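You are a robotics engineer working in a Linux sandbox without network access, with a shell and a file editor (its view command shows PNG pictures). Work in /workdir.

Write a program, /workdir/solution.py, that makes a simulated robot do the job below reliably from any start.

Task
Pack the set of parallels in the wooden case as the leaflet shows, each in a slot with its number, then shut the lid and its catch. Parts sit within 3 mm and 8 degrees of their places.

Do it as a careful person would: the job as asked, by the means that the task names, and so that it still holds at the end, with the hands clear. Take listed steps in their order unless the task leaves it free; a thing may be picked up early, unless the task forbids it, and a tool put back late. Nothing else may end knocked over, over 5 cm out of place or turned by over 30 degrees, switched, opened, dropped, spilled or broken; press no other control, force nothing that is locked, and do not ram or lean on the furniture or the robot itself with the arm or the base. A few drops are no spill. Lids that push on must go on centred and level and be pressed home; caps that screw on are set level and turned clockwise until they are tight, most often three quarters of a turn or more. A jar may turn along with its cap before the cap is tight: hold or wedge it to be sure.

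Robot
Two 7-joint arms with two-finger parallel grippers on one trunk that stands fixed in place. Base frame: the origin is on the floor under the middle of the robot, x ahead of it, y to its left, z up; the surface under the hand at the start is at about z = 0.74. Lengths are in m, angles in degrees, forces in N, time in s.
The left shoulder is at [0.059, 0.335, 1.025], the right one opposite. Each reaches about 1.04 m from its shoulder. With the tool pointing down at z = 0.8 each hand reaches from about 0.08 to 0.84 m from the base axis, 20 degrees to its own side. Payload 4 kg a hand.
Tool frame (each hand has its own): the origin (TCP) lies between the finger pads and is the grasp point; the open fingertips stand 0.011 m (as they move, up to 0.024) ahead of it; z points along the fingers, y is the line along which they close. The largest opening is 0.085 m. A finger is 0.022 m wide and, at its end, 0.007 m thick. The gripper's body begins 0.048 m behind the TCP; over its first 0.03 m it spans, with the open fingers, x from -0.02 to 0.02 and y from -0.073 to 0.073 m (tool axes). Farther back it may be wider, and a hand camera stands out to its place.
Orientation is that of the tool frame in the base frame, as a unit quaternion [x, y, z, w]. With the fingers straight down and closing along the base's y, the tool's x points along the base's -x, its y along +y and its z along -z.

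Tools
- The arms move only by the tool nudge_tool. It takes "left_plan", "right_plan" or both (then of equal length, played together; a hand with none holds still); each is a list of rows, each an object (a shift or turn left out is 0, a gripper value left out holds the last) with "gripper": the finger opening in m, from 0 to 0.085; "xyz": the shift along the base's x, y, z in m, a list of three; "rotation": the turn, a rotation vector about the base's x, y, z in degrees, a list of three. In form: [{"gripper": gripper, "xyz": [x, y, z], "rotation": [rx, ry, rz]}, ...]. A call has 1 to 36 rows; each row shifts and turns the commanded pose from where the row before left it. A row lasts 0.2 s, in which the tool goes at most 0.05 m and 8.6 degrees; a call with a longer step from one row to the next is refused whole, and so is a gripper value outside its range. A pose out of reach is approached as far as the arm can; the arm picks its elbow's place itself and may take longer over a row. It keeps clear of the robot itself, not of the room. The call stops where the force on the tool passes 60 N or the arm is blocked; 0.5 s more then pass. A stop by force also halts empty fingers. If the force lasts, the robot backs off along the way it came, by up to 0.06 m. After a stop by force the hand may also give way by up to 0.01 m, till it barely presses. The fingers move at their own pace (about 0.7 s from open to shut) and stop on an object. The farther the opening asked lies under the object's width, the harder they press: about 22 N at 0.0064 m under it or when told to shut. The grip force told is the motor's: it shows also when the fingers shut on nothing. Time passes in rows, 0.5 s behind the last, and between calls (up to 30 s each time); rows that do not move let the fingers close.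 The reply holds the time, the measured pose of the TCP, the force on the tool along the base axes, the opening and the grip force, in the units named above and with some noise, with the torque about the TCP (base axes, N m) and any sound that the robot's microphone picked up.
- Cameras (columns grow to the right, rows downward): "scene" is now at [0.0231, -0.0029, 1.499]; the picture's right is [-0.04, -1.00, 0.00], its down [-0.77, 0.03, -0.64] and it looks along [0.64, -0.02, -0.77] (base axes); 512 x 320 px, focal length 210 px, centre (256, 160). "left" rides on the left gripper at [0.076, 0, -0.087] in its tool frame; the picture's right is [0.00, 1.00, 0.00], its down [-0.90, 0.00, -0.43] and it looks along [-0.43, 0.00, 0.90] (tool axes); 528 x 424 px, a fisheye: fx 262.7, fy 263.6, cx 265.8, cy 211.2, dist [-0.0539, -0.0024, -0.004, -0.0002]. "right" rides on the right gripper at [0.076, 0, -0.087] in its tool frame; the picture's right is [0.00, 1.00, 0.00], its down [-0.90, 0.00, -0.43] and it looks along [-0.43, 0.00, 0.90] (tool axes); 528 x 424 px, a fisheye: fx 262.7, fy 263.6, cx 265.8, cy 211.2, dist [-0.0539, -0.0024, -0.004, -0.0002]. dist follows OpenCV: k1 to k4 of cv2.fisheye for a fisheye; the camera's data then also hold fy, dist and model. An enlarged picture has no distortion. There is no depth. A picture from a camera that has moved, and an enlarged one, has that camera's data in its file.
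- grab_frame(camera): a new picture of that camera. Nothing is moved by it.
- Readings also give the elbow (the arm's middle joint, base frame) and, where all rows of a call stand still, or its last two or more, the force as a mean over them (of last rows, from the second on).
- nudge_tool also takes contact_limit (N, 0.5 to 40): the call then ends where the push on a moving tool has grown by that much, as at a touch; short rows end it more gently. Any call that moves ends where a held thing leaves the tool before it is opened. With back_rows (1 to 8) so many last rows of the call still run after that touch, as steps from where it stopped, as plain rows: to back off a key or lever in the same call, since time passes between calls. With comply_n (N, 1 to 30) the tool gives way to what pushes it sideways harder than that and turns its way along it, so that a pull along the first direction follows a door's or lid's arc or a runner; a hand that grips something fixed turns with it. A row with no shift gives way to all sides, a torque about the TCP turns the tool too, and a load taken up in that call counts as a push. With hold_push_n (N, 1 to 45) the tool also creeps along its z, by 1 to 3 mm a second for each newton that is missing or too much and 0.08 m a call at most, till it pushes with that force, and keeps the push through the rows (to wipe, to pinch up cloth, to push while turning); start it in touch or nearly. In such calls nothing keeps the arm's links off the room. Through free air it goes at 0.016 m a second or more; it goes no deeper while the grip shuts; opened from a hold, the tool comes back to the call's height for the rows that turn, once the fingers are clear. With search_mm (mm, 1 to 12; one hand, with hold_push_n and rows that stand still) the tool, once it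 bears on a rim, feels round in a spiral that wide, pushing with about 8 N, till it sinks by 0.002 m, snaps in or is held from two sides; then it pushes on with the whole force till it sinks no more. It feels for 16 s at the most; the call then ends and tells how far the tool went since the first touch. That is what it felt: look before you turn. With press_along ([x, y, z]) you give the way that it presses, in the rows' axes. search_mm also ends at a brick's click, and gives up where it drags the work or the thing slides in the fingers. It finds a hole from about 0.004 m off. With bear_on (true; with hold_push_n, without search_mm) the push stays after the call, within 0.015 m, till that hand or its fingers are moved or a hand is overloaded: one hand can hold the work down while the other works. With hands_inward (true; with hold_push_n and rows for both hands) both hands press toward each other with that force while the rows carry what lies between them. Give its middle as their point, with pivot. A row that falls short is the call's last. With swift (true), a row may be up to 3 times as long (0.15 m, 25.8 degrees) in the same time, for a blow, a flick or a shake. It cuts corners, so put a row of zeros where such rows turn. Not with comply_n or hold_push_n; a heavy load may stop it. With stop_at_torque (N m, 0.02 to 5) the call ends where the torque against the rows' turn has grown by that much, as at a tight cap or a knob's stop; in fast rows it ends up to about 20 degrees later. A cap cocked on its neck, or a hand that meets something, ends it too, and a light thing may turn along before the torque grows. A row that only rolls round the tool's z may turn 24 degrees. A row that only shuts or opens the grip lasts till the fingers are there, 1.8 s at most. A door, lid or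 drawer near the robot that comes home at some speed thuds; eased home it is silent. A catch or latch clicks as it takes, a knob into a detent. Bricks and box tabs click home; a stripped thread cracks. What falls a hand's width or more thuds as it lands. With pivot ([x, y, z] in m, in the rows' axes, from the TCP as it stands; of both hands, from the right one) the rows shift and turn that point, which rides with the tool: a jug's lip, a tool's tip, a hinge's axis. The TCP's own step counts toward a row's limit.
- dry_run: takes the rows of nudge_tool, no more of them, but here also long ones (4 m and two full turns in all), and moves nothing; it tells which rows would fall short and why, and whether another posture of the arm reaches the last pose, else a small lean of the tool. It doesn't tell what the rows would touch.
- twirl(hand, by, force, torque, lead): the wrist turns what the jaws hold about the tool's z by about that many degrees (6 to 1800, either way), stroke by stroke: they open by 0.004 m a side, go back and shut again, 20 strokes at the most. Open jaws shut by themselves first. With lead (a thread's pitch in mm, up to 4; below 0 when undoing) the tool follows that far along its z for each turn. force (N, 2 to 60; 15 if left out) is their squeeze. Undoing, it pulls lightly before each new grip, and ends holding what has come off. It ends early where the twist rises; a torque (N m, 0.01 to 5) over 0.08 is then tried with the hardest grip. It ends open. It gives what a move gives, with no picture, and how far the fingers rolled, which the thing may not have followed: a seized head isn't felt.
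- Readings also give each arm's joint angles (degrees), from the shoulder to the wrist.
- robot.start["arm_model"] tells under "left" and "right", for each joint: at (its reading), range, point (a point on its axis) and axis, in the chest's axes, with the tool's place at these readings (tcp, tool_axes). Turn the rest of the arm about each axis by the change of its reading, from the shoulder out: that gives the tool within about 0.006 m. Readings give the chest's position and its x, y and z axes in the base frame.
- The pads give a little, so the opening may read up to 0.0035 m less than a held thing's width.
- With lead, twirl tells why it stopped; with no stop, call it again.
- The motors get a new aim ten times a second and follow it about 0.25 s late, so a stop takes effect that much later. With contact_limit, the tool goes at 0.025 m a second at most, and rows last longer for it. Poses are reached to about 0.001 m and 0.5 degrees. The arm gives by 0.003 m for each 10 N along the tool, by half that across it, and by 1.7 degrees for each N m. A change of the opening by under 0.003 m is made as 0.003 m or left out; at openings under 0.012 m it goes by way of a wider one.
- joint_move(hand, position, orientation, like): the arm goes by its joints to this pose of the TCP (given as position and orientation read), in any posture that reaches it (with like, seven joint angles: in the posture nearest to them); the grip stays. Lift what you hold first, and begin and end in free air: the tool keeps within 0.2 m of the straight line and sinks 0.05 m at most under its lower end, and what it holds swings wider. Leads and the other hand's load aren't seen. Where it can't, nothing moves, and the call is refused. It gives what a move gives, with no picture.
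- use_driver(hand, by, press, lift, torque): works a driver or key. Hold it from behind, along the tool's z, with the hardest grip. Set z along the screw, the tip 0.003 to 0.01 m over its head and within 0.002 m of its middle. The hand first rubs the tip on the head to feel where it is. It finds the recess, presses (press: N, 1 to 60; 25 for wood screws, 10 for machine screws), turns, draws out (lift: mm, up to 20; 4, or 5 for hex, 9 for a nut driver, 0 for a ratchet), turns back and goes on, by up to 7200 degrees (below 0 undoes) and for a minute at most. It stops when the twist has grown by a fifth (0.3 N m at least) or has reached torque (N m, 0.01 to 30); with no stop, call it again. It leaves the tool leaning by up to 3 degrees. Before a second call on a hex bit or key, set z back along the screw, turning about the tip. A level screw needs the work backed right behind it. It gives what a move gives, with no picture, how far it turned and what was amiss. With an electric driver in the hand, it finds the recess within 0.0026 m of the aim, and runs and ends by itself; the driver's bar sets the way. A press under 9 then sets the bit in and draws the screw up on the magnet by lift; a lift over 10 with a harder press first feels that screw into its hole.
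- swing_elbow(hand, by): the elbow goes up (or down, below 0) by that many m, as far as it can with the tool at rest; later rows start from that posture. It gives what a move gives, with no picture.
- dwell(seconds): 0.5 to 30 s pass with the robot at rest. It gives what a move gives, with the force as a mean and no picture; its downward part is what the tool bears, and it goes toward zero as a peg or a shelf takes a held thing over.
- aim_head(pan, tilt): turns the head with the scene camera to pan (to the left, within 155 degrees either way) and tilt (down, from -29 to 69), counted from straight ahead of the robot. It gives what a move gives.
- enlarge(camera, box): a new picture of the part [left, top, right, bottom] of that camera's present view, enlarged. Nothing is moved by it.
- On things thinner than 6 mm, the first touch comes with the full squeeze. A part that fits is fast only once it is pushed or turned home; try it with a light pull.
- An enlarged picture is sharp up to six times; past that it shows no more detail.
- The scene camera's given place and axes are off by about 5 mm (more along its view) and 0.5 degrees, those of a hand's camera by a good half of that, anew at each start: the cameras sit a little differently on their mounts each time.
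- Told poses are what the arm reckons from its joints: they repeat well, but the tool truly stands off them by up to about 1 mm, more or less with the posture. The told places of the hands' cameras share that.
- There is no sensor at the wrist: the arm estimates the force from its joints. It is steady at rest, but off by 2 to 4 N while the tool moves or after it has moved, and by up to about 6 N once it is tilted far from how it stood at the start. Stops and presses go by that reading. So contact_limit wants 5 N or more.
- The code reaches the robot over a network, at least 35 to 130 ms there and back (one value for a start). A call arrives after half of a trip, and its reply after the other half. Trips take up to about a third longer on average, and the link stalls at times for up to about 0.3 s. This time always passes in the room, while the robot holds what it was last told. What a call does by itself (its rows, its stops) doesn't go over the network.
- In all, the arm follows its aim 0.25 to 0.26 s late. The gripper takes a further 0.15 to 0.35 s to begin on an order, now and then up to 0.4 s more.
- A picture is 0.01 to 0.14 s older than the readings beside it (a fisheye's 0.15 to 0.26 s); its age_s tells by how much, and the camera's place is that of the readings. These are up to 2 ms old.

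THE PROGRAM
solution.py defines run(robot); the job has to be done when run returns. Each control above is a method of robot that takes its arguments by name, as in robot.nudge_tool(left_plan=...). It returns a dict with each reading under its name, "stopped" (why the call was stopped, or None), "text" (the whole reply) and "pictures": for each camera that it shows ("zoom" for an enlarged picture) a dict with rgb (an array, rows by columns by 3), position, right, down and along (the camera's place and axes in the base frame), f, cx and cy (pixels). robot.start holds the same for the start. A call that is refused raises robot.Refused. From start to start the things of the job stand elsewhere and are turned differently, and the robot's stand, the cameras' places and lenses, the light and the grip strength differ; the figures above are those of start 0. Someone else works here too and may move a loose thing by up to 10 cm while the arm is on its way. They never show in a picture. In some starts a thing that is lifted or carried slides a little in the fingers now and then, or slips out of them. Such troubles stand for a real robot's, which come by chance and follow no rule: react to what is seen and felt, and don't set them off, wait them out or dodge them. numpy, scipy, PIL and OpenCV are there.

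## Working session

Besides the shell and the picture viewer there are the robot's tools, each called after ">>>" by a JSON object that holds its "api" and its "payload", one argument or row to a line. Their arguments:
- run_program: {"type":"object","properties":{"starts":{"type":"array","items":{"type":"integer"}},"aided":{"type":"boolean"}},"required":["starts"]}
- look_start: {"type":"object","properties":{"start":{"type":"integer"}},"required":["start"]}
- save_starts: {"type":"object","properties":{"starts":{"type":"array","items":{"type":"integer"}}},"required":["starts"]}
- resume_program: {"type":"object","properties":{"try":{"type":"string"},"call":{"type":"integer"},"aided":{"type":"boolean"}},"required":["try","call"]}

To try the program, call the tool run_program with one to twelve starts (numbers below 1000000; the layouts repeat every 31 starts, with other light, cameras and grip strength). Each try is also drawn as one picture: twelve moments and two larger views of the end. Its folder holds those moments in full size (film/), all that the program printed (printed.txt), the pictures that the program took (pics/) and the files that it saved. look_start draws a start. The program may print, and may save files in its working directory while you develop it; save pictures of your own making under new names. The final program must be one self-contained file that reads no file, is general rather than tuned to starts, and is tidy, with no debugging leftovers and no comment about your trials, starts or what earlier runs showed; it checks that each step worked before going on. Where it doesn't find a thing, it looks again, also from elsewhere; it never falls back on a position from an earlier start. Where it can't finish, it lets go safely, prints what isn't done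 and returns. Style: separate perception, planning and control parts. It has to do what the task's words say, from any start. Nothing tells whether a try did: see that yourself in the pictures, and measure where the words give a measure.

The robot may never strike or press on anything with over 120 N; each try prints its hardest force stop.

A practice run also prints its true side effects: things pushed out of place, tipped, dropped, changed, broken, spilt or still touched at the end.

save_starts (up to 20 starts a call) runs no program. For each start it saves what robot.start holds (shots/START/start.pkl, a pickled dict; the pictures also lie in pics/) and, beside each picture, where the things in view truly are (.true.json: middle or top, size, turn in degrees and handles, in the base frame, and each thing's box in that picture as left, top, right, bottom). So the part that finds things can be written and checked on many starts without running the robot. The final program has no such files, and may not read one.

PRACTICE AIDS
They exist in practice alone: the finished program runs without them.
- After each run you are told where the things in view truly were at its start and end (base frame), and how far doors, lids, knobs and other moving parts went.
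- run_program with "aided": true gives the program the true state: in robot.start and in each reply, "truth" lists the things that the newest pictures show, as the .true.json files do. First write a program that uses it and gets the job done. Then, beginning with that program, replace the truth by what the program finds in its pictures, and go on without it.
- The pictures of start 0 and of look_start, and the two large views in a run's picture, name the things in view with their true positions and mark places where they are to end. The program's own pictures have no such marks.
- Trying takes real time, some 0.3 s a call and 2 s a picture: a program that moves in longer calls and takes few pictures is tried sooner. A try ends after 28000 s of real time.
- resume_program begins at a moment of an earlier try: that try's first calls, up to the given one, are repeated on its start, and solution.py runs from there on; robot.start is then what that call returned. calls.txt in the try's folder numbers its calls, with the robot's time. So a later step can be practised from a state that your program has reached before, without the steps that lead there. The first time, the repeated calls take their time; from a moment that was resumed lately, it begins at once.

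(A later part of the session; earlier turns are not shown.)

```bash
cd /workdir; cat src/22_plan_moves.py
```

```text
# ---- what stands on the bench ---------------------------------------------------------
@dataclass
class Bench:
    top: Box
    racks: list
    leaflets: list
    case: Frame
    parts: list = field(default_factory=list)
    lid: float = LID_OPEN
    former: list = field(default_factory=list)      # parts as they lay when they were taken

    def place_case(self, case):
        self.case = case
        for part in self.parts:
            if part.seat is not None:
                part.frame = case @ part.kind.seat(part.seat)

    def with_case_at(self, case):
        bench = replace(self, parts=[replace(part) for part in self.parts])
        bench.place_case(case)
        return bench

    def loose(self, *kinds):
        return [part for part in self.parts if part.seat is None and (not kinds or part.kind in kinds)]

    def packed(self, kind):
        return [part for part in self.parts if part.seat is not None and part.kind is kind]

    def count(self, kind):
        return sum(part.kind is kind for part in self.parts)

    def missing(self):
        """The kinds of block of which not all are known."""
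        return [kind for kind in (STONE, *PARALLELS.values()) if self.count(kind) < len(kind.seats)]

    def free_seats(self, kind):
        return sorted(set(range(len(kind.seats))) - {part.seat for part in self.packed(kind)})

    def take(self, part):
        """Strikes a part off; its place stays as a hint for searches."""
        self.parts.remove(part)
        self.former.append(part)

    def with_part_at(self, part, frame):
        return replace(self, parts=[p for p in self.parts if p is not part] + [Part(part.kind, frame)])

    def note(self, kind, frame):
        """Adds a part that was searched for; it may have come to rest in its seat."""
        for seat in self.free_seats(kind):
            place = self.case @ kind.seat(seat)
            ends = np.outer([-0.5, 0.5], [0, 0, 0] if kind.is_round else [kind.size[0], 0, 0])
            misses = [np.abs(like(ends) - place(ends)).max() for like in like_frames(kind, frame)]
            if min(misses) < 2 * MM and frame.R[2, 2] > np.cos(6 * DEG):
                return self.parts.append(Part(kind, place, seat))
        self.parts.append(Part(kind, frame, astray=True))

    def lid_boxes(self):
        return [box.grown(3 * MM) for box in lid_boxes(self.case, self.lid)]

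    def screens(self, without=None):
        """What may hide a part from a camera."""
        others = [part.box().grown(MM) for part in self.parts if part is not without]
        return self.lid_boxes() + self.leaflets + others

    def furniture(self):
        return self.fixtures() + [case_box(self.case)] + lid_boxes(self.case, self.lid)

    def fixtures(self):
        return [rack_box(rack) for rack in self.racks] + self.leaflets

    def boxes(self, without=None, lid=True, sunk=0.0):
        """Everything that a hand must keep clear of; the case and the racks maybe sunk a little."""
        (x, y, _), edge = self.top.frame.p, self.top.half[1] + 40 * MM
        floor = Frame.level(x, y, TABLE_Z)
        around = [Box.spanning(floor, [-self.top.half[0], -1, -0.2], [1, 1, 0]),
                  Box.spanning(floor, [-self.top.half[0], edge, 0], [1, 1, 0.08]),
                  Box.spanning(floor, [-self.top.half[0], -1, 0], [1, -edge, 0.08])]
        holders = [rack_box(rack.shifted(-sunk * UP)) for rack in self.racks]
        holders.append(case_box(self.case.shifted(-sunk * UP)))
        return (around + holders + self.leaflets + (self.lid_boxes() if lid else [])
                + [part.box() for part in self.parts if part is not without])

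    def hazard(self, points, scatter=12 * MM):
        """How bad it would be to drop a part at the points; best is low over the bare bench."""
        seated = [self.case.local(part.frame.p)[1] for part in self.parts
                  if part.seat is not None and part.kind not in (STONE, BOTTLE)]
        (x, y), height = CASE_HALF, points[..., 2] - TABLE_Z
        clutter = [(8, Box.spanning(self.case, [-x, min(seated + [y]), -1], [x, y, 1])),
                   (20, Box.spanning(self.case, [-x, y, -1], [x, y + 85 * MM, 1])),
                   (1, Box(self.case, np.r_[x, y, 1])), *[(15, box) for box in self.leaflets],
                   *[(4, Box(rack, np.array([RACK_SIZE[0] / 2, 50 * MM, 1]))) for rack in self.racks]]
        scatter = scatter + 0.15 * np.maximum(height - 0.05, 0)
        near = sum(weight * np.exp(-np.maximum(box.distance(points), 0) / (1.5 * scatter)) for weight, box in clutter)
        edge = 60 / (1 + np.exp(np.minimum(-self.top.distance(points) / scatter - 1.5, 20)))
        return near + edge + 30 * height + 150 * np.maximum(points[..., 0] - 0.76, 0)

    def gates(self):
        """Poses in which a hand may take a load past the ends of the open lid, but for their height."""
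        return np.array([np.r_[self.case([end * (CASE_HALF[0] + gap * MM), y * MM, 0.0]),
                               wrap(self.case.yaw, np.pi) + yaw * DEG, -end * lean * DEG * self.case.R[:2, 0]]
                         for end, gap, y, yaw, lean in itertools.product(
                             (-1, 1), (28, 40, 55, 75, 100), (30, 85, 150, 215), (-90, 0, 90), (0, 20, 40))])


def rack_box(rack):
    return Box(rack.shifted(-RACK_SIZE[2] / 2 * UP), RACK_SIZE / 2)


def leaflet_box(low, high):
    """The leaflet, which leans back from its foot, with the stand behind it."""
    foot = Frame(np.array([low[0], low[1], TABLE_Z]), turn([0.0, LEAFLET_LEAN, 0.0]))
    return Box.spanning(foot, [-6 * MM, -15 * MM, 0], [0.17, high[1] - low[1] + 0.15, LEAFLET_HEIGHT])


def lay_out(views, case):
    """The bench with its racks and leaflet, from wide pictures; the first two may be from anywhere."""
    lid = Box.spanning(lid_frame(case, LID_OPEN), [-CASE_HALF[0], -LID_LENGTH - HASP_LENGTH, 0],
                       [CASE_HALF[0], 0, LID_DEPTH])
    maps = [BenchMap(view, [box.grown(4 * MM) for box in (case_box(case), lid)]) for view in views]
    low, high = np.percentile(np.vstack([m.top() for m in maps[2:]]), [0.2, 99.8], axis=0)
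    top, racks = Box.spanning(Frame(np.zeros(3)), np.r_[low, 0], np.r_[high, 2]), []
    for _, rack in sorted((found for m in maps for found in m.racks()), key=lambda found: -found[0]):
        if all(np.linalg.norm(rack.p - other.p) > 0.1 for other in racks):
            racks.append(rack)
    feet = [foot for foot in (m.leaflet(top) for m in maps[2:]) if foot is not None]
    leaflets = [leaflet_box(*max(feet, key=lambda foot: foot[1][1] - foot[0][1]))] if feet else []
    log('LAY', low, high, [r.p for r in racks], feet[:1], case.p, case.yaw / DEG)
    return Bench(top, racks, leaflets, case)


# ---- taking and placing ---------------------------------------------------------------
LIFT = 27 * MM                      # how far over a loose part the fingers wait and lift it
HOVER, DOOR = 18 * MM, 55 * MM      # how far over its seat a part is looked at, and comes in
RELEASE_LEAN = 3 * DEG              # off a parallel's taller neighbour, for the fingers to open
NUDGE_GAP = 17 * MM                 # how far behind a part the fingertips come down to push it


@dataclass
class Grip:
    tool: Frame                     # in the part's frame
    width: float
    cost: float = 0.0
    play: float = 12 * MM           # how much wider than the part the fingers open

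    @property
    def opening(self):
        return min(self.width + min(self.play, 1.5 * self.width), FULL_OPENING)


@dataclass
class Move:
    reach: Reach
    part: Part
    grip: Grip
    start: Frame                    # the part's frame, turned the way in which it is gripped
    goal: Frame
    seat: int
    cost: float
    onward: 'Move' = None           # how the other arm takes the part over at the goal


@dataclass
class Nudge:
    reach: Reach
    part: Part
    tool: Frame                     # where the shut fingers come down
    shift: np.ndarray
    on_top: bool                    # whether they press on the part, or push it from behind
    cost: float


def cheapest(moves):
    usable = [move for move in moves if move is not None and np.isfinite(move.cost)]
    return min(usable, key=lambda move: move.cost, default=None)


def pinches(face, width, depth, leans, offsets, cost=0.0, most=20 * MM):
    """Grips on a face of a part, whose z points out; the tool leans in the plane of its pads."""
    for lean, offset in itertools.product(np.array(leans) * DEG, offsets):
        axes = turn([0.0, -lean, 0.0]) @ FINGERS_DOWN
        corner = FINGER_WIDTH / 2 * abs(np.sin(lean))
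        tip = np.array([offset, 0.0, max(-most, corner - depth)])
        yield Grip(face @ Frame(tip - tip_reach(width) * axes[:, 2], axes), width,
                   cost + (lean / (30 * DEG)) ** 2 * (1 if lean > 0 else 3) + (offset / (45 * MM)) ** 2)


def offsets_along(kind):
    return [0.0] if kind.is_round else np.array([0, -0.16, 0.16, -0.32, 0.32, -0.44, 0.44]) * kind.size[0]


def top_grips(kind, leans=range(-20, 41, 10), offsets=(0.0,)):
    """Grips in which a part can be put into its seat."""
    depth = CAP_HEIGHT - 3 * MM if kind.is_round else kind.height - RECESS_DEPTH - 1.5 * MM
    grips = list(pinches(Frame(np.zeros(3)), kind.top[1], depth, leans, offsets))
    if depth > 15 * MM:
        grips += pinches(Frame(np.zeros(3)), kind.top[1], depth, leans, offsets, 0.3, 12 * MM)
    return grips


def long_grips(kind):
    """Grips on both ends of the oilstone. It swivels in them at a touch, so they can't seat it."""
    top, depth = Frame.level(0, 0, 0, np.pi / 2), kind.height - RECESS_DEPTH - 1.5 * MM
    return list(pinches(top, kind.top[0], depth, range(-20, 51, 10), [0.0], 0.4)) if kind is STONE else []


def all_top_grips(kind):
    return top_grips(kind, range(-50, 51, 10), offsets_along(kind))


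def side_grips(part):
    """Grips on a part that lies on its side, or nearly; its frame is taken with y upward."""
    kind, (_, thickness, height) = part.kind, part.kind.size
    if kind.is_round:
        face = Frame(np.array([0, 5 * MM, 11 * MM - height]), np.eye(3)[:, [2, 0, 1]])
        ways = [(face, thickness, 14 * MM, 0.0)]
    else:
        middle, ways = Frame(-height / 2 * UP, turn([-np.pi / 2, 0.0, 0.0])), []
        slope = np.arctan2(part.frame.R[2, 2], abs(part.frame.R[2, 1]))
        for roll in {0.0, slope if abs(slope) < 38 * DEG else 0.0}:
            across, deep = np.abs(turn([roll, 0.0, 0.0])[1:, 1:]) @ [height, thickness]
            face = middle @ Frame(np.zeros(3), turn([roll, 0.0, 0.0])) @ Frame(deep / 2 * UP)
            ways += [(face, across, deep + more * MM, abs(roll) + 0.5 * (more < 0)) for more in (4, -0.3)]
    leans = (0, -10, 10, 20) if thickness < 5 * MM else (0, -15, 15, 30)
    grips = [grip for face, width, depth, cost in ways for yaw in (0, np.pi) for grip in
             pinches(face @ Frame.level(0, 0, 0, yaw), width, depth, leans, offsets_along(kind), cost, 35 * MM)]
    return grips + [replace(grip, play=5 * MM, cost=grip.cost + 1) for grip in grips]


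def end_grips(kind):
    """Grips by its faces on a block whose end points up."""
    end = Frame(np.array([kind.size[0], 0, -kind.height]) / 2, turn([0.0, np.pi / 2, 0.0]))
    return [grip for yaw in (0, np.pi) for grip in
            pinches(end @ Frame.level(0, 0, 0, yaw), kind.size[1], 25 * MM, range(-30, 31, 15), [0.0], 1.0)]


def like_frames(kind, frame):
    """The frames in which a part looks just as it does in this one."""
    return [frame @ Frame.level(0, 0, 0, a * DEG) for a in range(0, 360, 30 if kind.is_round else 180)]


def rate(reach, tools, shifts, balls, boxes):
    """A cost for each tool frame; infinite where the arm can't make all the shifts from it."""
    poses = np.array([reach.pose(tool) for tool in tools])
    paths = poses[:, None] + np.concatenate([shifts, 0 * shifts], axis=-1)
    slack = reach.slack(paths.reshape(-1, 6)).reshape(len(tools), -1).min(axis=1)
    costs = np.full(len(tools), np.inf)
    usable = np.flatnonzero((slack > -0.1) & (np.linalg.norm(poses[:, 4:], axis=1) < 70 * DEG))
    if len(usable):
        room = np.min([reach.clearance(poses, balls, boxes) for poses in paths[usable].swapaxes(0, 1)], 0)
        cost = 0.5 * np.exp(-slack[usable] / 0.4) + np.exp(-np.maximum(room, 0) / (4 * MM))
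        wound = np.abs(poses[usable, 3] - reach.outward(poses[usable]))
        costs[usable] = np.where(room > 0, cost + 0.04 * wound, np.inf)
    return costs


def best_turns(reach, kind, frame, grips, boxes, shifts=None):
    """For each grip the cheapest of a frame's likes, as (cost, frame)."""
    frames, best = like_frames(kind, frame), []
    for spans, group in itertools.groupby(grips, key=lambda grip: (grip.opening, grip.width)):
        group = list(group)
        tools = [like @ grip.tool for grip in group for like in frames]
        ways = ways_out(tools, [0, 15 * MM, 30 * MM]) if shifts is None else shifts
        costs = rate(reach, tools, ways, hand_balls(*spans), boxes).reshape(len(group), -1)
        best += [(row.min(), frames[row.argmin()]) for row in costs]
    return best


def takings(reach, bench, part, grips):
    return best_turns(reach, part.kind, part.frame, grips, bench.boxes(without=part))


def door_shift(case, goal):
    """From a seat to where the hand is free to rise, out from under the open lid."""
    return case.R @ np.array([0.0, min(0.0, 48 * MM - case.local(goal.p)[1]), DOOR])


def placings(reach, bench, part, goal, grips):
    door = door_shift(bench.case, goal) if case_box(bench.case).distance(goal.p) < 0.04 else DOOR * UP
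    shifts = np.array([0 * UP, HOVER * UP, (HOVER * UP + door) / 2, door])
    return best_turns(reach, part.kind, goal, grips, bench.boxes(without=part), shifts)


def moves_between(reach, bench, parts, goals, grips):
    """The best move of one arm for each of some like parts to each goal: {seat: frame}."""
    ends = {seat: placings(reach, bench, parts[0], goal, grips) for seat, goal in goals.items()}
    for part in parts:
        starts = takings(reach, bench, part, grips)
        far = abs(part.frame.p[1] - reach.shoulder[1])
        for seat, end in ends.items():
            move = cheapest(Move(reach, part, grip, start, goal, seat, grip.cost + take + place + far)
                            for grip, (take, start), (place, goal) in zip(grips, starts, end))
            if move is not None:
                yield move


def seat_goals(bench, kind):
    """The frames of a kind's free seats, but for those on which something else lies."""
    goals = {seat: bench.case @ kind.seat(seat) for seat in bench.free_seats(kind)}
    others = [part.box() for part in bench.loose() if part.kind is not kind]
    return {seat: goal for seat, goal in goals.items()
            if all(box.distance(kind.box(goal).points(4 * MM)).min() > 0 for box in others)}


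def plan_moves(reaches, bench, parts, grips):
    """The cheapest moves that bring some like parts, or one of them, into free seats."""
    goals = seat_goals(bench, parts[0].kind)
    moves = [move for reach in reaches for move in moves_between(reach, bench, parts, goals, grips)]
    for count in range(min(len(parts), len(goals)), 0, -1):
        sets = [some for some in itertools.combinations(moves, count)
                if len({move.part for move in some}) == len({move.seat for move in some}) == count]
        if sets:
            return list(min(sets, key=lambda some: sum(move.cost for move in some)))
    return []


def go_straight(reaches, bench, kind):
    """Whether all loose parts of a kind can be brought straight to their seats."""
    parts = bench.loose(kind)
    return not parts or len(plan_moves(reaches, bench, parts, top_grips(kind))) == len(parts)


def on_bench(kind, frame):
    """The frame raised or lowered till the part touches the bench."""
    return frame.shifted((TABLE_Z - kind.box(frame).points()[:, 2].min()) * UP)


def on_its_side(kind, frame):
    """The frame in which a part lies on the bench, if it turns as little as need be."""
    frame = max(like_frames(kind, frame), key=lambda like: like.R[2, 1])
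    return on_bench(kind, frame.turned(upturn(frame.R[:, 1]), kind.box(frame).frame.p))


def free_spots(bench, kind, frame):
    """Frames in which to put a part down on the bench, tilted like a given one; the handiest first."""
    rest = on_bench(kind, frame).shifted(-kind.box(frame).frame.p * [1, 1, 0])
    spots = [Frame.level(x, y, 0.0, yaw * DEG) @ rest for x in np.arange(0.42, 0.8, 0.04)
             for y in np.arange(-0.48, 0.49, 0.04) for yaw in (0, 90, 180, 270)]
    points = np.array([kind.box(spot).points(25 * MM) for spot in spots])
    room = np.minimum(gaps(points, bench.boxes()[1:]), -bench.top.distance(points) - 30 * MM).min(axis=1)
    costs = [np.linalg.norm(spot.p - frame.p) + 2 * abs(spot.p[0] - 0.55) for spot in spots]
    return [spots[k] for k in np.argsort(costs + np.exp(-room / (25 * MM))) if room[k] > 25 * MM]


def plan_relay(reaches, bench, part):
    """A move to a free place on the bench, for a part that can't go straight into the case."""
    grips = all_top_grips(part.kind) + long_grips(part.kind)
    able = [reach for reach in reaches if np.isfinite(min(cost for cost, _ in takings(reach, bench, part, grips)))]
    for goal in free_spots(bench, part.kind, Frame(part.frame.p))[:32] if able else []:
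        later = bench.with_part_at(part, goal)
        if plan_moves(reaches, later, later.parts[-1:], top_grips(part.kind)):
            move = cheapest(m for reach in able for m in moves_between(reach, bench, [part], {None: goal}, grips))
            if move is not None:
                return move
    return None


def meeting_frames(bench, move):
    """Frames in the air for a held part, in which that hand and one on its top lean apart."""
    places = np.array(list(itertools.product((0.44, 0.52, 0.6), (-0.2, -0.1, 0, 0.1, 0.2),
                                             TABLE_Z + np.array([0.1, 0.15, 0.22, 0.3, 0.38]))))
    places = places[gaps(places, bench.boxes(without=move.part)) > 75 * MM]
    wrist = -move.grip.tool.R[:, 2]
    tilted = Frame(np.zeros(3), turn(upturn(unit(wrist + UP))))
    yaw = np.sign(move.reach.shoulder[1]) * np.pi / 2 - azimuth(tilted.R @ wrist)
    return [Frame.level(*place, yaw + more * DEG) @ tilted for place in places for more in range(-60, 61, 30)]


def plan_onward(taker, bench, move):
    """The same move ended in the air, with the way in which another arm takes over there."""
    part, kind, boxes = move.part, move.part.kind, bench.boxes(without=move.part)
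    frames, grips = meeting_frames(bench, move), top_grips(kind, [0, 20], offsets_along(kind)[:5])
    ends = {seat: placings(taker, bench, part, goal, grips) for seat, goal in seat_goals(bench, kind).items()}

    def costs(reach, grip):
        tools = [frame @ grip.tool for frame in frames]
        poses = np.array([reach.pose(tool) for tool in tools])
        righting = np.min([reach.slack(poses * [1, 1, 1, 1, k, k]) for k in np.arange(0, 1, 0.15)], axis=0)
        return (rate(reach, tools, ways_out(tools, [0, 40 * MM]), hand_balls(grip.opening), boxes)
                + 10 * (righting < 0))

    back = replace(grips[0], tool=Frame.level(0, 0, 0, np.pi) @ grips[0].tool)
    rough = (costs(move.reach, move.grip) + np.minimum(costs(taker, grips[0]), costs(taker, back))
             + [3 * (frame.p[2] - TABLE_Z) + np.linalg.norm(frame.p - part.frame.p) for frame in frames])
    for k in np.argsort(rough)[:min(6, np.isfinite(rough).sum())]:
        giver = move.reach.boxes(frames[k] @ move.grip.tool, move.grip.opening)
        starts = best_turns(taker, kind, frames[k], grips, boxes + giver)
        onward = cheapest(Move(taker, part, grip, start, goal, seat, grip.cost + 2 * take + place)
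                          for seat, end in ends.items()
                          for grip, (take, start), (place, goal) in zip(grips, starts, end))
        if onward is not None:
            return replace(move, goal=frames[k], cost=move.cost + rough[k] + onward.cost, onward=onward)
    return None


def plan_handover(reaches, bench, part):
    """A move that rights a lying part: one hand lifts it, and the other takes it by its top."""
    grips, plans = side_grips(part) + (end_grips(part.kind) if abs(part.frame.R[2, 0]) > 0.4 and not part.kind.is_round else []), []
    for giver, taker in (reaches, reaches[::-1]):
        moves = [Move(giver, part, grip, start, None, None, grip.cost + cost)
                 for grip, (cost, start) in zip(grips, takings(giver, bench, part, grips)) if np.isfinite(cost)]
        plans += [plan_onward(taker, bench, move) for move in sorted(moves, key=lambda move: move.cost)[:4]]
    return cheapest(plans)


def plan_rescue(reaches, bench, part):
    """A move, if there is any, that brings a part nearer to being packed, however it lies."""
    if part.frame.R[2, 2] < np.cos(55 * DEG):
        return plan_handover(reaches, bench, part)
    return (cheapest(plan_moves(reaches, bench, [part], all_top_grips(part.kind)))
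            or plan_relay(reaches, bench, part) or plan_handover(reaches, bench, part))


def fingertips_at(point, way):
    """Frames of the shut fingers, square to a way, with the lowest spot of their tips at a point."""
    yaws = azimuth(way) + np.arange(0, 360, 45) * DEG
    leans = [np.zeros(2)] + [lean * DEG * heading(yaw)[:2] for lean in (20, 40, 55) for yaw in yaws]
    return [Frame(point - axes @ np.r_[-np.tanh(10 * axes[2, :2]) * [11 * MM, 7 * MM], tip_reach(0.0)], axes)
            for axes in pose_axes([np.r_[point, yaw, lean] for yaw in yaws[::2] for lean in leans])]


def nudges(reaches, bench, part, shift):
    """Ways to shift a part with the shut fingers."""
    box, way, flatness = part.box(), unit(shift), abs(part.frame.R[2, 1])
    points, middle = box.points(5 * MM), box.frame.p
    ahead = (points - middle) @ way
    rear, behind = points[ahead < ahead.min() + 10 * MM, 2], middle + (ahead.min() - NUDGE_GAP) * way
    touches = [(np.r_[behind[:2], z], False, 1 - np.abs(way @ part.frame.R).max())
               for z in (rear.min() + 1.5 * MM, rear.max() - 8 * MM)]
    if flatness > 0.8 and not part.kind.is_round:
        eyes = middle + UP + np.outer([0, 0.4 * ahead.max()], way)
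        touches += [(eye - box.entry(eye, -UP) * UP, True, 1 - flatness) for eye in eyes if box.hides(eye, eye - 2 * UP)]
    for reach, (point, on_top, slant) in itertools.product(reaches, touches):
        tools, path = fingertips_at(point, way), np.linspace(0 * way, shift + (not on_top) * NUDGE_GAP * way, 7)
        costs = rate(reach, tools, np.vstack([path, path[::6] + LIFT * UP]), hand_balls(0.0),
                     bench.boxes(without=part)) + [1 + tool.R[2, 2] + 5 * slant for tool in tools]
        yield Nudge(reach, part, tools[costs.argmin()], path[-1], on_top, costs.min())


def plan_nudge(reaches, bench, part):
    """The shortest shove after which a hand can take a part; else one to a freer place; or None."""
    boxes, points = bench.boxes(without=part), part.box().points(10 * MM)
    lane = min(bench.parts, key=lambda other: (other is part, other.box().distance(points).min())).frame.yaw
    yaws = np.r_[part.frame.yaw + np.arange(0, 360, 30) * DEG, lane, lane + np.pi]

    def slides(shift):
        swept = points + np.linspace(0, 1, 20)[:, None, None] * shift
        return (all(box.distance(swept).min() > min(box.distance(points).min(), 0) - 1.5 * MM for box in boxes)
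                and bench.top.distance(swept[-1]).max() < max(bench.top.distance(points).max(), -0.06))

    others = []
    for length in (0.03, 0.05, 0.08, 0.13, 0.2):
        shoves = [cheapest(nudges(reaches, bench, part, shift))
                  for shift in (length * heading(yaw) for yaw in yaws) if slides(shift)]
        for shove in sorted(filter(None, shoves), key=lambda shove: shove.cost):
            frame = part.frame.shifted(0.8 * length * unit(shove.shift))
            middle = part.kind.box(frame).frame.p
            if gaps(np.r_[middle[:2], TABLE_Z + 5 * MM], bench.furniture()) > 0:
                frame = on_its_side(part.kind, frame)
            later = bench.with_part_at(part, frame)
            if plan_rescue(reaches, later, later.parts[-1]):
                return shove
            others.append(replace(shove, cost=bench.hazard(middle)))
    return cheapest(shove for shove in others if shove.cost < bench.hazard(part.box().frame.p))


def plan_next(reaches, bench, kind):
    """Moves, any of which may be the next, toward packing a kind; stray parts come first."""
    loose = bench.loose(kind)
    for parts in [[part] for part in loose if part.astray] + [[part for part in loose if not part.astray]]:
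        upright = [part for part in parts if part.frame.R[2, 2] > np.cos(55 * DEG)]
        moves = (upright and plan_moves(reaches, bench, upright, top_grips(kind))
                 or list(filter(None, (plan_rescue(reaches, bench, part) for part in parts))))
        if moves:
            return moves
    return list(filter(None, (plan_nudge(reaches, bench, part) for part in loose)))
```

```bash
cd /workdir; cat src/24_plan_case.py src/30_arm.py
```

```text
# ---- the lid, the catch and the place of the case -------------------------------------
HASP_GAP = HASP_WIDTH + 16 * MM     # how far the fingers open around the hasp


def pinch_on_hasp(case, side, lid, lean):
    """The tool with its pads on the hasp's edges, and its wrist leaning toward the hinge."""
    axes = case.R @ turn([-lean, 0.0, 0.0]) @ turn(side * np.pi / 2 * UP) @ FINGERS_DOWN
    point = hasp_frame(case, lid, min(HASP_OPEN + (LID_OPEN - lid) / 2, HASP_STOP))([0.0, -28 * MM, 0.0])
    return Frame(point - (tip_reach(HASP_WIDTH) - 9 * MM) * axes[:, 2], axes)


def path_cost(reach, tools, opening, boxes_along):
    """A cost for a path of tool frames; infinite where it is out of reach or not clear."""
    poses = np.array([reach.pose(tool) for tool in tools])
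    slack, balls = reach.slack(poses).min(), hand_balls(opening)
    if slack < 0:
        return np.inf
    room = min(reach.clearance(pose, balls, boxes)[0] for pose, boxes in zip(poses, boxes_along))
    return np.exp(-slack / 0.4) + np.exp(-room / (4 * MM)) if room > 0 else np.inf


def plan_lid(reaches, bench):
    """An arm and the tool frames by which it lowers the lid by its hasp; or None.

    The lid turns farther than a hand can turn with it, so the hasp pivots between the pads.
    """
    fixed, plans = bench.boxes(lid=False), []
    angles = np.r_[np.linspace(LID_OPEN, 8 * DEG, 25), np.linspace(7, -1, 26) * DEG]
    for reach, side, first, last in itertools.product(
            reaches, (-1, 1), np.arange(-50, 71, 10) * DEG, np.arange(-50, 21, 10) * DEG):
        if last <= first:
            states = np.c_[angles, last + (first - last) * angles / LID_OPEN]
            some = states[[0, 5, 10, 15, 20, 25, 47]]
            cost = path_cost(reach, [pinch_on_hasp(bench.case, side, *state) for state in some], HASP_GAP,
                             (fixed + lid_boxes(bench.case, angle)[:-1] for angle, _ in some))
            plans.append((cost + 0.2 * (first ** 2 + last ** 2) + 0.1 * (last - first), reach, side, states))
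    cost, reach, side, states = min(plans, key=lambda plan: plan[0])
    tools = [pinch_on_hasp(bench.case, side, *state) for state in states]
    log(plan=('lid', round(cost, 2), reach.shoulder[1], [round(np.arctan2(-t.R[:, 2] @ bench.case.R[:, 1], -t.R[2, 2]) / DEG) for t in tools[::50]]))
    return None if np.isinf(cost) else (reach, tools)


def finger_on_hasp(case, axes, hasp):
    """The shut fingers with an edge of their tips on the outside of the hasp."""
    edge = hasp_frame(case, 0.0, hasp)([0.0, -24 * MM, 2 * MM])
    inward = axes[:, 0] * np.sign(axes[:, 0] @ case.R[:, 1])
    return Frame(edge - FINGER_WIDTH / 2 * inward - tip_reach(0.0) * axes[:, 2], axes)


def plan_catch(reaches, bench):
    """An arm and the tool frames by which it folds the hasp down and presses it home; or None."""
    boxes, plans = bench.boxes(lid=False) + lid_boxes(bench.case, 0.0)[:-1], []
    for reach, side, tilt, lean in itertools.product(
            reaches, (-1, 1), np.arange(-40, 41, 10) * DEG, np.array([3, 8, 20]) * DEG):
        axes = bench.case.R @ turn([lean, 0.0, 0.0]) @ turn([0.0, tilt, 0.0]) @ turn(side * np.pi / 2 * UP) @ FINGERS_DOWN
        tools = [finger_on_hasp(bench.case, axes, hasp * DEG) for hasp in range(110, -11, -10)]
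        cost = path_cost(reach, tools[:-1:11] + tools[6:7], 0.0, itertools.repeat(boxes))
        plans.append((cost + tilt ** 2 + lean, reach, tools))
    cost, reach, tools = min(plans, key=lambda plan: plan[0])
    log(plan=('catch', round(cost, 2), reach.shoulder[1], (bench.case.R.T @ tools[0].R[:, 2]).round(2)))
    return None if np.isinf(cost) else (reach, tools)


def is_workable(reaches, bench):
    """Whether the arms reach all that is left to do at the case where it stands."""
    packed = replace(bench, parts=[])
    return (all(go_straight(reaches, bench, PARALLELS[size]) for size in SIZES[-1:] + SIZES[:-1])
            and plan_lid(reaches, packed) is not None and plan_catch(reaches, packed) is not None)


def plan_case_shifts(reaches, bench):
    """Shifts of the case, one after the other, that bring it within easy reach; maybe none."""
    things = bench.fixtures() + [part.box() for part in bench.loose()]
    foot = case_box(bench.case).points(0.015)
    shell = np.vstack([foot, lid_boxes(bench.case, LID_OPEN)[2].points(0.015)])
    least = min([12 * MM] + [box.distance(shell).min() for box in things])

    def is_clear(legs):
        stops = np.cumsum([0 * UP] + legs, axis=0)
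        swept = np.concatenate([shell + np.linspace(a, b, 8)[:, None] for a, b in zip(stops, stops[1:])])
        return (min(box.distance(swept).min() for box in things) >= least
                and bench.top.distance(foot + stops[-1]).max() < 0)

    shifts = [np.array([-x, y, 0.0]) for x in np.arange(0, 0.25, 0.025) for y in np.arange(-2, 3) * 0.025]
    for spare, shift in itertools.product((20 * MM, 0.0), sorted(shifts, key=np.linalg.norm)):
        ways = [[shift]] + [[shift * [share, 1, 0], shift * [1 - share, 0, 0]] for share in (0.6, 0.3, 0)]
        legs = next(filter(is_clear, ways), None) if shift.any() else []
        if legs is not None and is_workable(reaches, bench.with_case_at(bench.case.shifted(shift + [spare, 0, 0]))):
            return legs
    return []


def plan_drag(reaches, bench, shift):
    """The move that shifts the case with the seated oilstone for a handle, or None."""
    stone, grips, moves = bench.packed(STONE)[0], top_grips(STONE) + long_grips(STONE), []
    later = bench.with_case_at(bench.case.shifted(shift))
    for reach in reaches:
        for grip, (cost, start) in zip(grips, takings(reach, bench, stone, grips)):
            goal = start.shifted(shift)
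            cost += rate(reach, [goal @ grip.tool], np.outer([0, LIFT], UP), hand_balls(grip.opening),
                         later.boxes(without=later.packed(STONE)[0]))[0]
            moves.append(Move(reach, stone, grip, start, goal, stone.seat, cost + grip.cost))
    return cheapest(moves)


# ======================================================================================
# Control
# ======================================================================================
class Arm:
    """One arm with its gripper and camera."""

    def __init__(self, robot, hand):
        self.robot, self.hand, self.reading = robot, hand, robot.start
        model = robot.start['arm_model'][hand]
        chest = Frame(np.array(robot.start['chest position']), np.array(robot.start['chest axes']).T)
        self.reach = Reach(chest(model['point'][1]))
        self.side = np.sign(self.reach.shoulder[1])
        self.roll_sign = np.sign(np.dot(model['axis'][6], model['tool_axes'][2]))
        self.load = None                # the part in the fingers, in the tool's frame
        self.way_out = np.zeros(3)      # the shift that frees it from where it was taken
        self.clicks = 0
        self.opening = float(self.read('grip_width'))
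        self.aim = self.measured_pose()
        self.mount, self.tint = Frame(np.zeros(3)), bench_tint(robot.start['pictures'][hand]['rgb'])
        self.first_view = self.view(robot.start['pictures'][hand])

    def read(self, name):
        return np.array(self.reading[f'{self.hand}_{name}'])

    @property
    def tool(self):
        return Frame(self.read('position'), Rotation.from_quat(self.read('orientation')).as_matrix())

    def measured_pose(self):
        roll = self.roll_sign * self.read('joint angles')[6] * DEG
        return frame_pose(self.tool, self.reach.outward(self.tool.p) - roll)

    def balls(self):
        points = np.zeros((0, 3)) if self.load is None else self.load.box().points(15 * MM)
        return np.vstack([hand_balls(self.opening), np.c_[points, np.zeros(len(points))]])

    # ---- moving ----
    def play(self, poses, opening=None, **options):
        """Runs one row for each pose; tells whether it got to the end without a stop."""
        for first in range(0, len(poses), 36):
            part = np.vstack([self.aim, poses[first:first + 36]])
            axes = Rotation.from_matrix(pose_axes(part))
            turns = (axes[1:] * axes[:-1].inv()).as_rotvec(degrees=True)
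            rows = [{'xyz': shift.tolist(), 'rotation': spin.tolist()}
                    for shift, spin in zip(np.diff(part[:, :3], axis=0), turns)]
            if opening is not None and first == 0:
                self.opening = rows[0]['gripper'] = float(opening)
            self.reading = self.robot.nudge_tool(**{f'{self.hand}_plan': rows}, **options)
            log(reply=self.reading, arm=self)
            self.clicks += 'click' in self.reading['text']
            stopped = self.reading['stopped'] or 'out of reach' in self.reading['text']
            self.aim = frame_pose(self.tool, self.measured_pose()[3]) if stopped else part[-1]
            self.feel_load()
            if stopped:
                return False
        return True

    def feel_load(self):
        if self.load is not None and self.read('grip_width') < self.opening - 2.5 * MM:
            kind, self.load = self.load.kind, None
            raise Lost(kind, self.tool.p, 'slipped out of the fingers')

    def rows_through(self, poses, speed):
        """Row poses along straight lines through the poses, eased at every corner."""
        rows, start = [], self.aim
        for goal in poses:
            d = goal - start
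            count = max(np.linalg.norm(d[:3]) / (0.2 * speed),
                        (abs(d[3]) + np.linalg.norm(d[4:])) / (8 * DEG))
            count = int(np.ceil(count)) + 1
            pace = np.minimum(np.minimum(np.arange(count), np.arange(count)[::-1]) + 1, 2.0)
            rows.extend(start + np.cumsum(pace)[:, None] / pace.sum() * d)
            start = goal
        return rows

    def follow(self, poses, speed=0.2, opening=None, rest=0, **options):
        rows = self.rows_through(poses, speed)
        return self.play(np.array(rows + rows[-1:] * rest), opening, **options)

    def steer(self, frames, speed=0.05, **options):
        """Takes the tool through nearby frames, making up for how far it lags behind its aim."""
        lag = self.aim - frame_pose(self.tool, self.aim[3])
        return self.follow([frame_pose(f, self.aim[3]) + lag for f in frames], speed, **options)

    def sweep(self, frames, **options):
        """Takes the tool along a curve without halting, one row to a frame."""
        lag = self.aim - frame_pose(self.tool, self.aim[3])
        return self.play(np.array([frame_pose(f, self.aim[3]) + lag for f in frames + frames[-1:]]), **options)

    def shift(self, by, speed=0.08, **options):
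        return self.follow([self.aim + np.r_[by, 0, 0, 0]], speed, **options)

    def travel(self, goal, boxes, opening=None, rest=0, **care):
        """Goes to a pose through free air, first drawing out what it has just taken."""
        start, self.way_out = self.aim + np.r_[self.way_out, 0, 0, 0], np.zeros(3)
        balls = self.balls() if opening is None else np.vstack([self.balls(), hand_balls(opening)])
        route = find_route(self.reach, start, goal, balls, boxes, **care)
        if pose_distance(self.aim, start) > 0:
            self.follow([start], 0.08)
        self.raise_elbow()
        if not self.follow(route, 0.2 if self.load is None else 0.15, opening, rest):
            raise Trouble(f'the {self.hand} arm was stopped on its way')
        self.raise_elbow()

    def raise_elbow(self):
        poses = self.aim[None]
        sag = self.reach.joints(poses, pose_axes(poses))[0][0, 2] - self.read('elbow')[2]
        if sag > 0.03:
            self.reading = self.robot.swing_elbow(hand=self.hand, by=float(sag))
            log('  elbow', self.hand, sag)
            self.feel_load()

    def is_twisted(self):
        """Whether the shoulder or the wrist is turned back to front, which leaves little range."""
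        angles = self.read('joint angles')
        return abs(angles[0]) > 90 or abs(angles[4]) > 150 or angles[5] < 0

    def untwist(self):
        if self.is_twisted() and self.load is None:
            like = [0, 20, 0, 85, 0, 75, float(self.read('joint angles')[6])]
            self.reading = self.robot.joint_move(hand=self.hand, position=self.tool.p.tolist(),
                                                 orientation=self.read('orientation').tolist(), like=like)
            log('UNTWIST', self.reading['text'])
            self.aim = self.measured_pose()

    # ---- gripping ----
    def pinch(self, width):
        """Shuts the fingers, and tells whether they hold something of that width."""
        self.play(np.array([self.aim] * 2), 0.0)
        self.opening = float(self.read('grip_width'))
        log('  pinch', self.opening, self.read('wrist_force'))
        return abs(self.opening - width) < 2 * MM

    def release(self, opening):
        self.load = None
        self.play(np.array([self.aim] * 2), opening)

    # ---- looking ----
    def view(self, picture):
        """A view of a picture just taken, its camera's place reckoned from this arm's tool."""
        axes = np.array([picture['right'], picture['down'], picture['along']]).T @ CAMERA_AXES.T
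        log(picture=picture, arm=self)
        return View({**picture, 'position': self.tool.p + axes @ CAMERA_PLACE}, self.mount, self.tint,
                    finger_boxes(self.tool, self.opening))

    def look(self):
        return self.view(self.robot.grab_frame(camera=self.hand)['pictures'][self.hand])

    def zoom(self, points):
        """An enlarged picture of the points."""
        camera = self.tool @ Frame(CAMERA_PLACE, CAMERA_AXES) @ self.mount
        pixels = self.first_view.pixels(camera.local(points))
        size = np.array(self.first_view.rgb.shape[1::-1])
        low, high = np.clip(pixels.min(axis=0), 0, size), np.clip(pixels.max(axis=0), 0, size)
        half = np.clip((high - low).max() / 2 + 4, 70, size.min() / 2 - 1)
        middle = np.clip((low + high) / 2, half, size - half)
        box = [int(v) for v in np.r_[middle - half, middle + half]]
        return self.view(self.robot.enlarge(camera=self.hand, box=box)['pictures']['zoom'])
```

```bash
cd /workdir; cat src/50_pack.py src/60_close.py
```

```text
def way_in(kind, goal):
    """The frames by which a part enters its seat: over it, one bottom corner in, and level."""
    corner = np.array([kind.size[0] / 2, 0.0, -kind.height])

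    def stage(inset, depth, rise):
        tilted = Frame(np.zeros(3)).turned([0.0, rise * MM / kind.size[0], 0.0], corner)
        return goal @ tilted.shifted([-inset * MM, 0.0, RECESS_DEPTH - depth * MM])

    if kind.is_round:
        return [stage(0, depth, 0) for depth in (-2.5, 2, 3, 3.5)]
    depth, push = (5, 2.2) if kind is STONE else (3.5, 1.2)
    return [stage(4, -2.5, 4 + depth), stage(4, depth, 4 + depth), stage(-push, depth, 4 + depth),
            stage(-1.2, 3.5, 0)]


class Packer(Scout):
    """Brings the parts into the case."""

    def grasp(self, arm, move, in_air=False):
        """Looks at a part closely, and takes it between the fingers; the way to draw it out."""
        bench, grip, kind = self.bench, move.grip, move.part.kind
        out = ways_out([move.start @ grip.tool], [LIFT])[0, 0]
        arm.travel(arm.reach.pose(move.start.shifted(out) @ grip.tool), self.boxes_for(arm), grip.opening, rest=2)
        view = arm.zoom(kind.box(move.start).grown(9 * MM).points())
        if in_air:
            giver = self.other(arm)
            screens, freedom = finger_boxes(giver.tool, giver.opening), leeway(1.5, 1.5, 1.5, 1.5, 1.5, 1.5)
        else:
            bench.take(move.part)
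            screens, freedom = bench.screens(), leeway(2, 1.5, 0.3, 0, 0.1, 1)
        frame, clear = fit_part([view], kind, move.start, freedom, screens)
        log('TAKE', kind.name, arm.hand, show(move.start.inverse() @ frame), round(clear, 2), 'cost', round(move.cost, 2), 'grip', show(grip.tool)[:3])
        if clear < 0.3:
            raise Lost(kind, move.start.p, 'is not where it was')
        if not in_air:
            frame.p[2] = move.start.p[2]
        tool = frame @ grip.tool
        reached = arm.steer([tool.shifted(2 * out / 3), tool], contact_limit=12, rest=1)
        held = grip.tool.inverse()
        held = held.shifted(((arm.tool.inverse() @ frame).p - held.p) * [1, 0, 1])
        if not (reached and arm.pinch(grip.width)):
            arm.release(grip.opening)
            arm.shift(out)
            raise Lost(kind, frame.p, 'did not come between the fingers')
        arm.load = Part(kind, held)
        return out

    def carry(self, arm, tool, rest=2):
        """Takes the tool with its load to a frame, low over the bench and away from its edges."""
        bench = self.bench
        hazard = partial(bench.hazard, scatter=30 * MM) if arm.load.kind.is_round else bench.hazard
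        arm.travel(arm.reach.pose(tool), bench.boxes(), rest=rest, hazard=hazard, gates=bench.gates())

    def hand_over(self, giver, move):
        """Holds a part out, and lets the other arm take it; returns that arm."""
        taker, onward = self.other(giver), move.onward
        self.carry(giver, move.goal @ move.grip.tool)
        start = giver.tool @ giver.load.frame @ move.goal.inverse() @ onward.start
        try:
            self.grasp(taker, replace(onward, start=start), in_air=True)
        except Lost as trouble:
            giver.follow([giver.aim])
            raise Trouble(trouble)
        giver.release(move.grip.opening)
        giver.shift(-40 * MM * giver.tool.R[:, 2])
        return self.use(taker)

    def measure_case(self, arm, points, screens=()):
        """Looks at the case around some points; the view, and whether the case was there."""
        bench, middle = self.bench, points.mean(axis=0)
        ahead = (2 * middle + arm.tool(CAMERA_PLACE)) / 3
        marks = ARROWS[np.argsort(np.linalg.norm((bench.case(ARROWS) - ahead)[:, :2], axis=1))[:9]]
        view = arm.zoom(np.vstack([points, bench.case(marks + 8 * MM * unit(marks - marks.mean(axis=0)))]))
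        case = refine_case(view, bench.case, middle, bench.screens() + list(screens))
        log('  case', show(case and bench.case.inverse() @ case))
        if case is not None:
            bench.place_case(case)
        return view, case is not None

    def watch(self, arm):
        """Measures the held part and the case under it; the part's frame in the tool's."""
        kind, frame = arm.load.kind, arm.tool @ arm.load.frame
        box = kind.box(frame).grown(2 * MM)
        view, found = self.measure_case(arm, box.grown(4 * MM).points(), [box])
        return arm.tool.inverse() @ fit_held(view, kind, frame), found

    def insert(self, arm, held, goal):
        """Lowers the held part into its seat, and tells whether it went all the way."""
        over, *rest = [stage @ held.inverse() for stage in way_in(arm.load.kind, goal)]
        for tools, limit in (([over], 12), ([over], 12), (rest, 20)):
            free = arm.steer(tools, 0.02, rest=1, contact_limit=limit)
            log('  stage', free, show(held.inverse() @ tools[-1].inverse() @ arm.tool @ held), arm.read('wrist_force'))
            if not free:
                arm.shift(HOVER * UP)
                raise Trouble(f'the {arm.load.kind.name} met something over its place')
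        arm.shift(-13 * MM * UP, 0.02, rest=1, contact_limit=15)
        log('  seat', show(goal.inverse() @ arm.tool @ held), arm.read('wrist_force'))
        return goal.local(arm.tool(held.p))[2] < 2.6 * MM

    def hold_at_door(self, arm, seat):
        """Brings the held part near a seat and measures both; the seat's frame in the case's."""
        bench, kind, grip = self.bench, arm.load.kind, Grip(arm.load.frame.inverse(), arm.opening)
        for _ in range(3):
            cost, goal = placings(arm.reach, bench, arm.load, bench.case @ kind.seat(seat), [grip])[0]
            if np.isinf(cost):
                raise Trouble(f'the place of the {kind.name} is out of reach')
            place = bench.case.inverse() @ goal
            self.carry(arm, goal.shifted(door_shift(bench.case, goal)) @ grip.tool)
            held, found = self.watch(arm)
            if found:
                return place, held
            self.find_case_again(self.other(arm))
            self.use(arm)
        raise Trouble(f'the place of the {kind.name} could not be seen')

    def deliver(self, arm, seat):
        """Puts the held part into one of its seats, and looks whether it sits there.

        A block that has one end on the rim stands safely there, and is later taken anew.
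        """
        bench, kind, grip = self.bench, arm.load.kind, Grip(arm.load.frame.inverse(), arm.opening)
        place, held = self.hold_at_door(arm, seat)
        for _ in range(3):
            arm.steer([(bench.case @ place).shifted(HOVER * UP) @ held.inverse()], rest=2, contact_limit=12)
            held, _ = self.watch(arm)
            if self.insert(arm, held, bench.case @ place) or not kind.is_round:
                break
            arm.shift(10 * MM * UP)
        else:
            raise Trouble(f'the {kind.name} does not go into its place')
        lean = RELEASE_LEAN * (kind in PARALLELS.values()) * bench.case.R[:, 0]
        arm.steer([arm.tool.turned(lean, (bench.case @ place)(-kind.height * UP)).shifted(1.5 * MM * UP)])
        arm.release(grip.opening)
        arm.shift(28 * MM * UP)
        bench.parts.append(Part(kind, bench.case @ kind.seat(seat), seat))
        self.inspect(arm, bench.parts[-1])

    def inspect(self, arm, part):
        """Makes sure, by a look from the side, that a packed part sits in its seat."""
        bench, kind, frame = self.bench, part.kind, None
        for side in (1, -1), (-1, 1):
            points = part.box().grown(6 * MM).points()
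            eyes = eyes_around(part.frame.p, 0.15, np.outer(side, part.frame.R[:, 1]))
            for pose in vantages(arm.reach, arm.aim, points, eyes, arm.balls(), bench.boxes(), bench.lid_boxes()):
                arm.travel(pose, bench.boxes(), rest=2)
                view, found = self.measure_case(arm, points)
                frame = find_at_seat(view, kind, part.frame, bench.screens(without=part)) if found else None
                if frame is part.frame:
                    return
                if not found:
                    self.find_case_again(arm)
                break
        bench.take(part)
        if frame is None:
            raise Lost(kind, part.frame.p, 'is not in its place')
        bench.parts.append(Part(kind, frame, astray=True))
        raise Trouble(f'the {kind.name} rests on the rim of its place')

    def set_down(self, arm, goals):
        """Puts the held part on the bench, at the first of some frames that the arm reaches."""
        bench, kind, grip = self.bench, arm.load.kind, Grip(arm.load.frame.inverse(), arm.opening)
        for goal in goals:
            cost, goal = placings(arm.reach, bench, arm.load, goal, [grip])[0]
            if np.isfinite(cost):
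                self.carry(self.use(arm), goal.shifted(LIFT * UP) @ grip.tool, rest=0)
                arm.steer([goal.shifted(-MM * UP) @ grip.tool], rest=1, contact_limit=8)
                arm.release(grip.opening)
                arm.shift(LIFT * UP)
                if goal.R[2, 2] < 0.999:
                    raise Lost(kind, goal.p, 'was laid down')
                return bench.note(kind, goal)
        raise Trouble(f'there is no place to put the {kind.name} down')

    def empty_hands(self):
        """Stands what a hand holds on the bench, or else lays it there."""
        for arm in self.arms:
            if arm.load is not None:
                kind, held = arm.load.kind, arm.load.frame
                hanging = Frame(arm.tool.p, FINGERS_DOWN @ held.R)
                laid = [spot.shifted(5 * MM * UP) for frame in (on_its_side(kind, hanging), hanging)
                        for spot in free_spots(self.bench, kind, frame)]
                self.set_down(arm, free_spots(self.bench, kind, Frame(arm.tool.p)) + laid)

    def shove(self, arm, nudge):
        """Shifts a part that no hand can take; it has to be looked for afterwards."""
        arm.travel(arm.reach.pose(nudge.tool.shifted(LIFT * UP)), self.bench.boxes(), 0.0, rest=1)
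        self.bench.take(nudge.part)
        if nudge.on_top:
            arm.steer([nudge.tool.shifted(-3 * MM * UP)], contact_limit=5)
            arm.shift(nudge.shift, 0.03, hold_push_n=8, press_along=(-UP).tolist())
            arm.aim = arm.measured_pose()
        elif arm.steer([nudge.tool], rest=1, contact_limit=6):
            arm.shift(nudge.shift, 0.03, contact_limit=8)
        gone = arm.tool.p - nudge.tool.p
        log('PUSH', 'drag' if nudge.on_top else 'behind', (nudge.shift / MM).round(), 'tool z', nudge.tool.R[:, 2].round(2), 'went', (gone / MM).round(), arm.read('wrist_force'))
        arm.shift(LIFT * UP)
        raise Lost(nudge.part.kind, nudge.part.box().frame.p + 0.8 * gone, 'had to be pushed')

    def move_one(self, kind):
        """Takes a loose part of a kind to its seat, or else to a better place on the bench."""
        bench, moves = self.bench, plan_next(self.reaches, self.bench, kind)
        if not moves:
            part = bench.loose(kind)[-1]
            bench.take(part)
            raise Lost(kind, part.box().frame.p, 'is out of reach')
        busy = min(self.arms, key=lambda arm: np.linalg.norm(arm.aim[:2] - bench.case.p[:2]))
        move = max(moves, key=lambda move: move.reach is busy.reach)
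        arm = self.arm_of(move.reach)
        if isinstance(move, Nudge):
            return self.shove(arm, move)
        arm.way_out = self.grasp(arm, move)
        if move.onward is not None:
            self.deliver(self.hand_over(arm, move), move.onward.seat)
        elif move.seat is not None:
            self.deliver(arm, move.seat)
        else:
            self.set_down(arm, [move.goal])

    def pack(self, kind):
        """Fills the seats of a kind, mending what goes wrong unless the same goes wrong too often."""
        bench, lost, troubles = self.bench, None, []
        for _ in range(30):
            if not bench.free_seats(kind):
                return
            if lost is None and max(map(troubles.count, troubles), default=0) >= 3:
                break
            try:
                self.empty_hands()
                last, lost = lost, None
                if last is not None:
                    self.search(last.kind, last.point)
                elif bench.loose(kind):
                    self.move_one(kind)
                else:
                    self.search(kind)
            except Trouble as trouble:
                print(f'Trouble: {trouble}.')
                log('TROUBLE', trouble)
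                troubles.append(str(trouble))
                lost = trouble if isinstance(trouble, Lost) else None
        raise Trouble(f'the {kind.name} could not be packed')


@contextmanager
def attempt():
    """Lets the work go on after a step that did not work."""
    try:
        yield
    except Trouble as trouble:
        print(f'Trouble: {trouble}.')
        log('TROUBLE', trouble)


class Job(Packer):
    """The whole job, with the work on the case itself."""

    def draw_case_near(self):
        """Slides the case toward the robot, by the seated oilstone, if it is hard to reach."""
        bench = self.bench
        legs = plan_case_shifts(self.reaches, bench)
        move = plan_drag(self.reaches, bench, sum(legs)) if legs else None
        log('DRAG', legs, move and move.cost)
        if move is None:
            return
        arm = self.arm_of(move.reach)
        self.grasp(arm, move)
        start, arm.load = arm.tool.p, None
        for leg in legs:
            arm.shift(leg, 0.025, rest=1, contact_limit=30)
            log('  leg', arm.read('wrist_force'), arm.read('grip_width'))
        bench.parts.append(move.part)
        bench.place_case(bench.case.shifted((arm.tool.p - start) * [1, 1, 0]))
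        arm.release(move.grip.opening)
        arm.shift(LIFT * UP)
        self.inspect(arm, move.part)

    def lower_lid(self):
        """Pinches the hasp by its edges, and eases the lid down by it."""
        bench, plan = self.bench, plan_lid(self.reaches, self.bench)
        if plan is None:
            raise Trouble('the lid is out of reach')
        arm, tools = self.arm_of(plan[0]), plan[1]
        back = -35 * MM * tools[0].R[:, 2]
        arm.travel(arm.reach.pose(tools[0].shifted(back)), bench.boxes(), HASP_GAP, rest=1)
        if not (arm.steer(tools[:1], rest=1, contact_limit=10) and arm.pinch(HASP_WIDTH)):
            arm.release(HASP_GAP)
            arm.shift(back)
            raise Trouble('the hasp did not come between the fingers')
        arm.sweep(tools[1:], contact_limit=20)
        log('  lid', show(tools[-1].inverse() @ arm.tool), arm.read('wrist_force'), arm.read('grip_width'))
        arm.release(HASP_GAP)
        arm.shift(bench.case.R @ np.array([0, -12, 80]) * MM)

    def shut_lid(self):
        bench = self.bench
        for _ in range(3):
            with attempt():
                self.lower_lid()
            if self.see_lid_shut():
                return
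            self.find_case_again(self.nearest_arm(bench.case.p))
        raise Trouble('the lid could not be shut')

    def see_lid_shut(self):
        """Looks whether the lid lies on the case, and measures the case by it."""
        bench, top = self.bench, self.bench.case.shifted(LID_DEPTH * UP)
        bench.lid = LID_OPEN
        arm = min(self.arms, key=lambda arm: np.linalg.norm(arm.aim[:2] - top.p[:2]))
        for view in self.close_views(arm, top(1.1 * rectangle(*CASE_HALF)), eyes_over(top.p, 0.28)):
            case = refine_shut_case(view, bench.case)
            if case is not None:
                bench.lid = 0.0
                bench.place_case(case)
                return True
        return False

    def shut_catch(self):
        """Folds the hasp down with the fingertips, and presses it home till it clicks."""
        for _ in range(3):
            plan = plan_catch(self.reaches, self.bench)
            if plan is None:
                raise Trouble('the catch is out of reach')
            arm, tools = self.arm_of(plan[0]), plan[1]
            arm.travel(arm.reach.pose(tools[0].shifted(20 * MM * UP)), self.bench.boxes(), 0.0, rest=1)
            clicks = arm.clicks
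            arm.sweep(tools, contact_limit=15)
            log('  catch', show(tools[-1].inverse() @ arm.tool), arm.read('wrist_force'), arm.clicks - clicks)
            arm.shift(-20 * MM * self.bench.case.R[:, 1])
            arm.shift(80 * MM * UP)
            if arm.clicks > clicks:
                return
            self.see_lid_shut()
        raise Trouble('the catch did not click')

    def pack_tools(self):
        """Packs the oilstone and the oil bottle, and brings the case within reach."""
        if go_straight(self.reaches, self.bench, BOTTLE):
            with attempt():
                self.pack(BOTTLE)
        for _ in range(3):
            with attempt():
                self.pack(STONE)
                self.draw_case_near()
                return self.pack(BOTTLE)

    def pack_parallels(self):
        """Packs them from the tallest on; a part that can't be had waits till the others are gone."""
        for kind in [*PARALLELS.values(), *ALL_KINDS, *ALL_KINDS]:
            with attempt():
                self.pack(kind)
        left = [kind.name for kind in ALL_KINDS if self.bench.free_seats(kind)]
        if left:
            raise Trouble(f'there is an empty place for: {", ".join(left)}')

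    def stand_clear(self):
        self.empty_hands()
        for arm in self.arms:
            self.rest(arm)


def run(robot):
    job = Job(robot)
    log(job=job)
    steps = [('finding the case and the parts', job.survey),
             ('packing the oilstone and the oil bottle', job.pack_tools),
             ('packing the parts', job.pack_parallels),
             ('shutting the lid', job.shut_lid),
             ('shutting the catch', job.shut_catch)]
    try:
        while steps:
            steps[0][1]()
            steps.pop(0)
    except (Trouble, robot.Refused) as trouble:
        print(f'Stopped: {trouble}. Not done: {"; ".join(name for name, _ in steps)}.')
        log('STOPPED', trouble)
    try:
        if job.bench is not None:
            job.stand_clear()
    except (Trouble, robot.Refused) as trouble:
        print(f'The hands are not at rest: {trouble}.')
```

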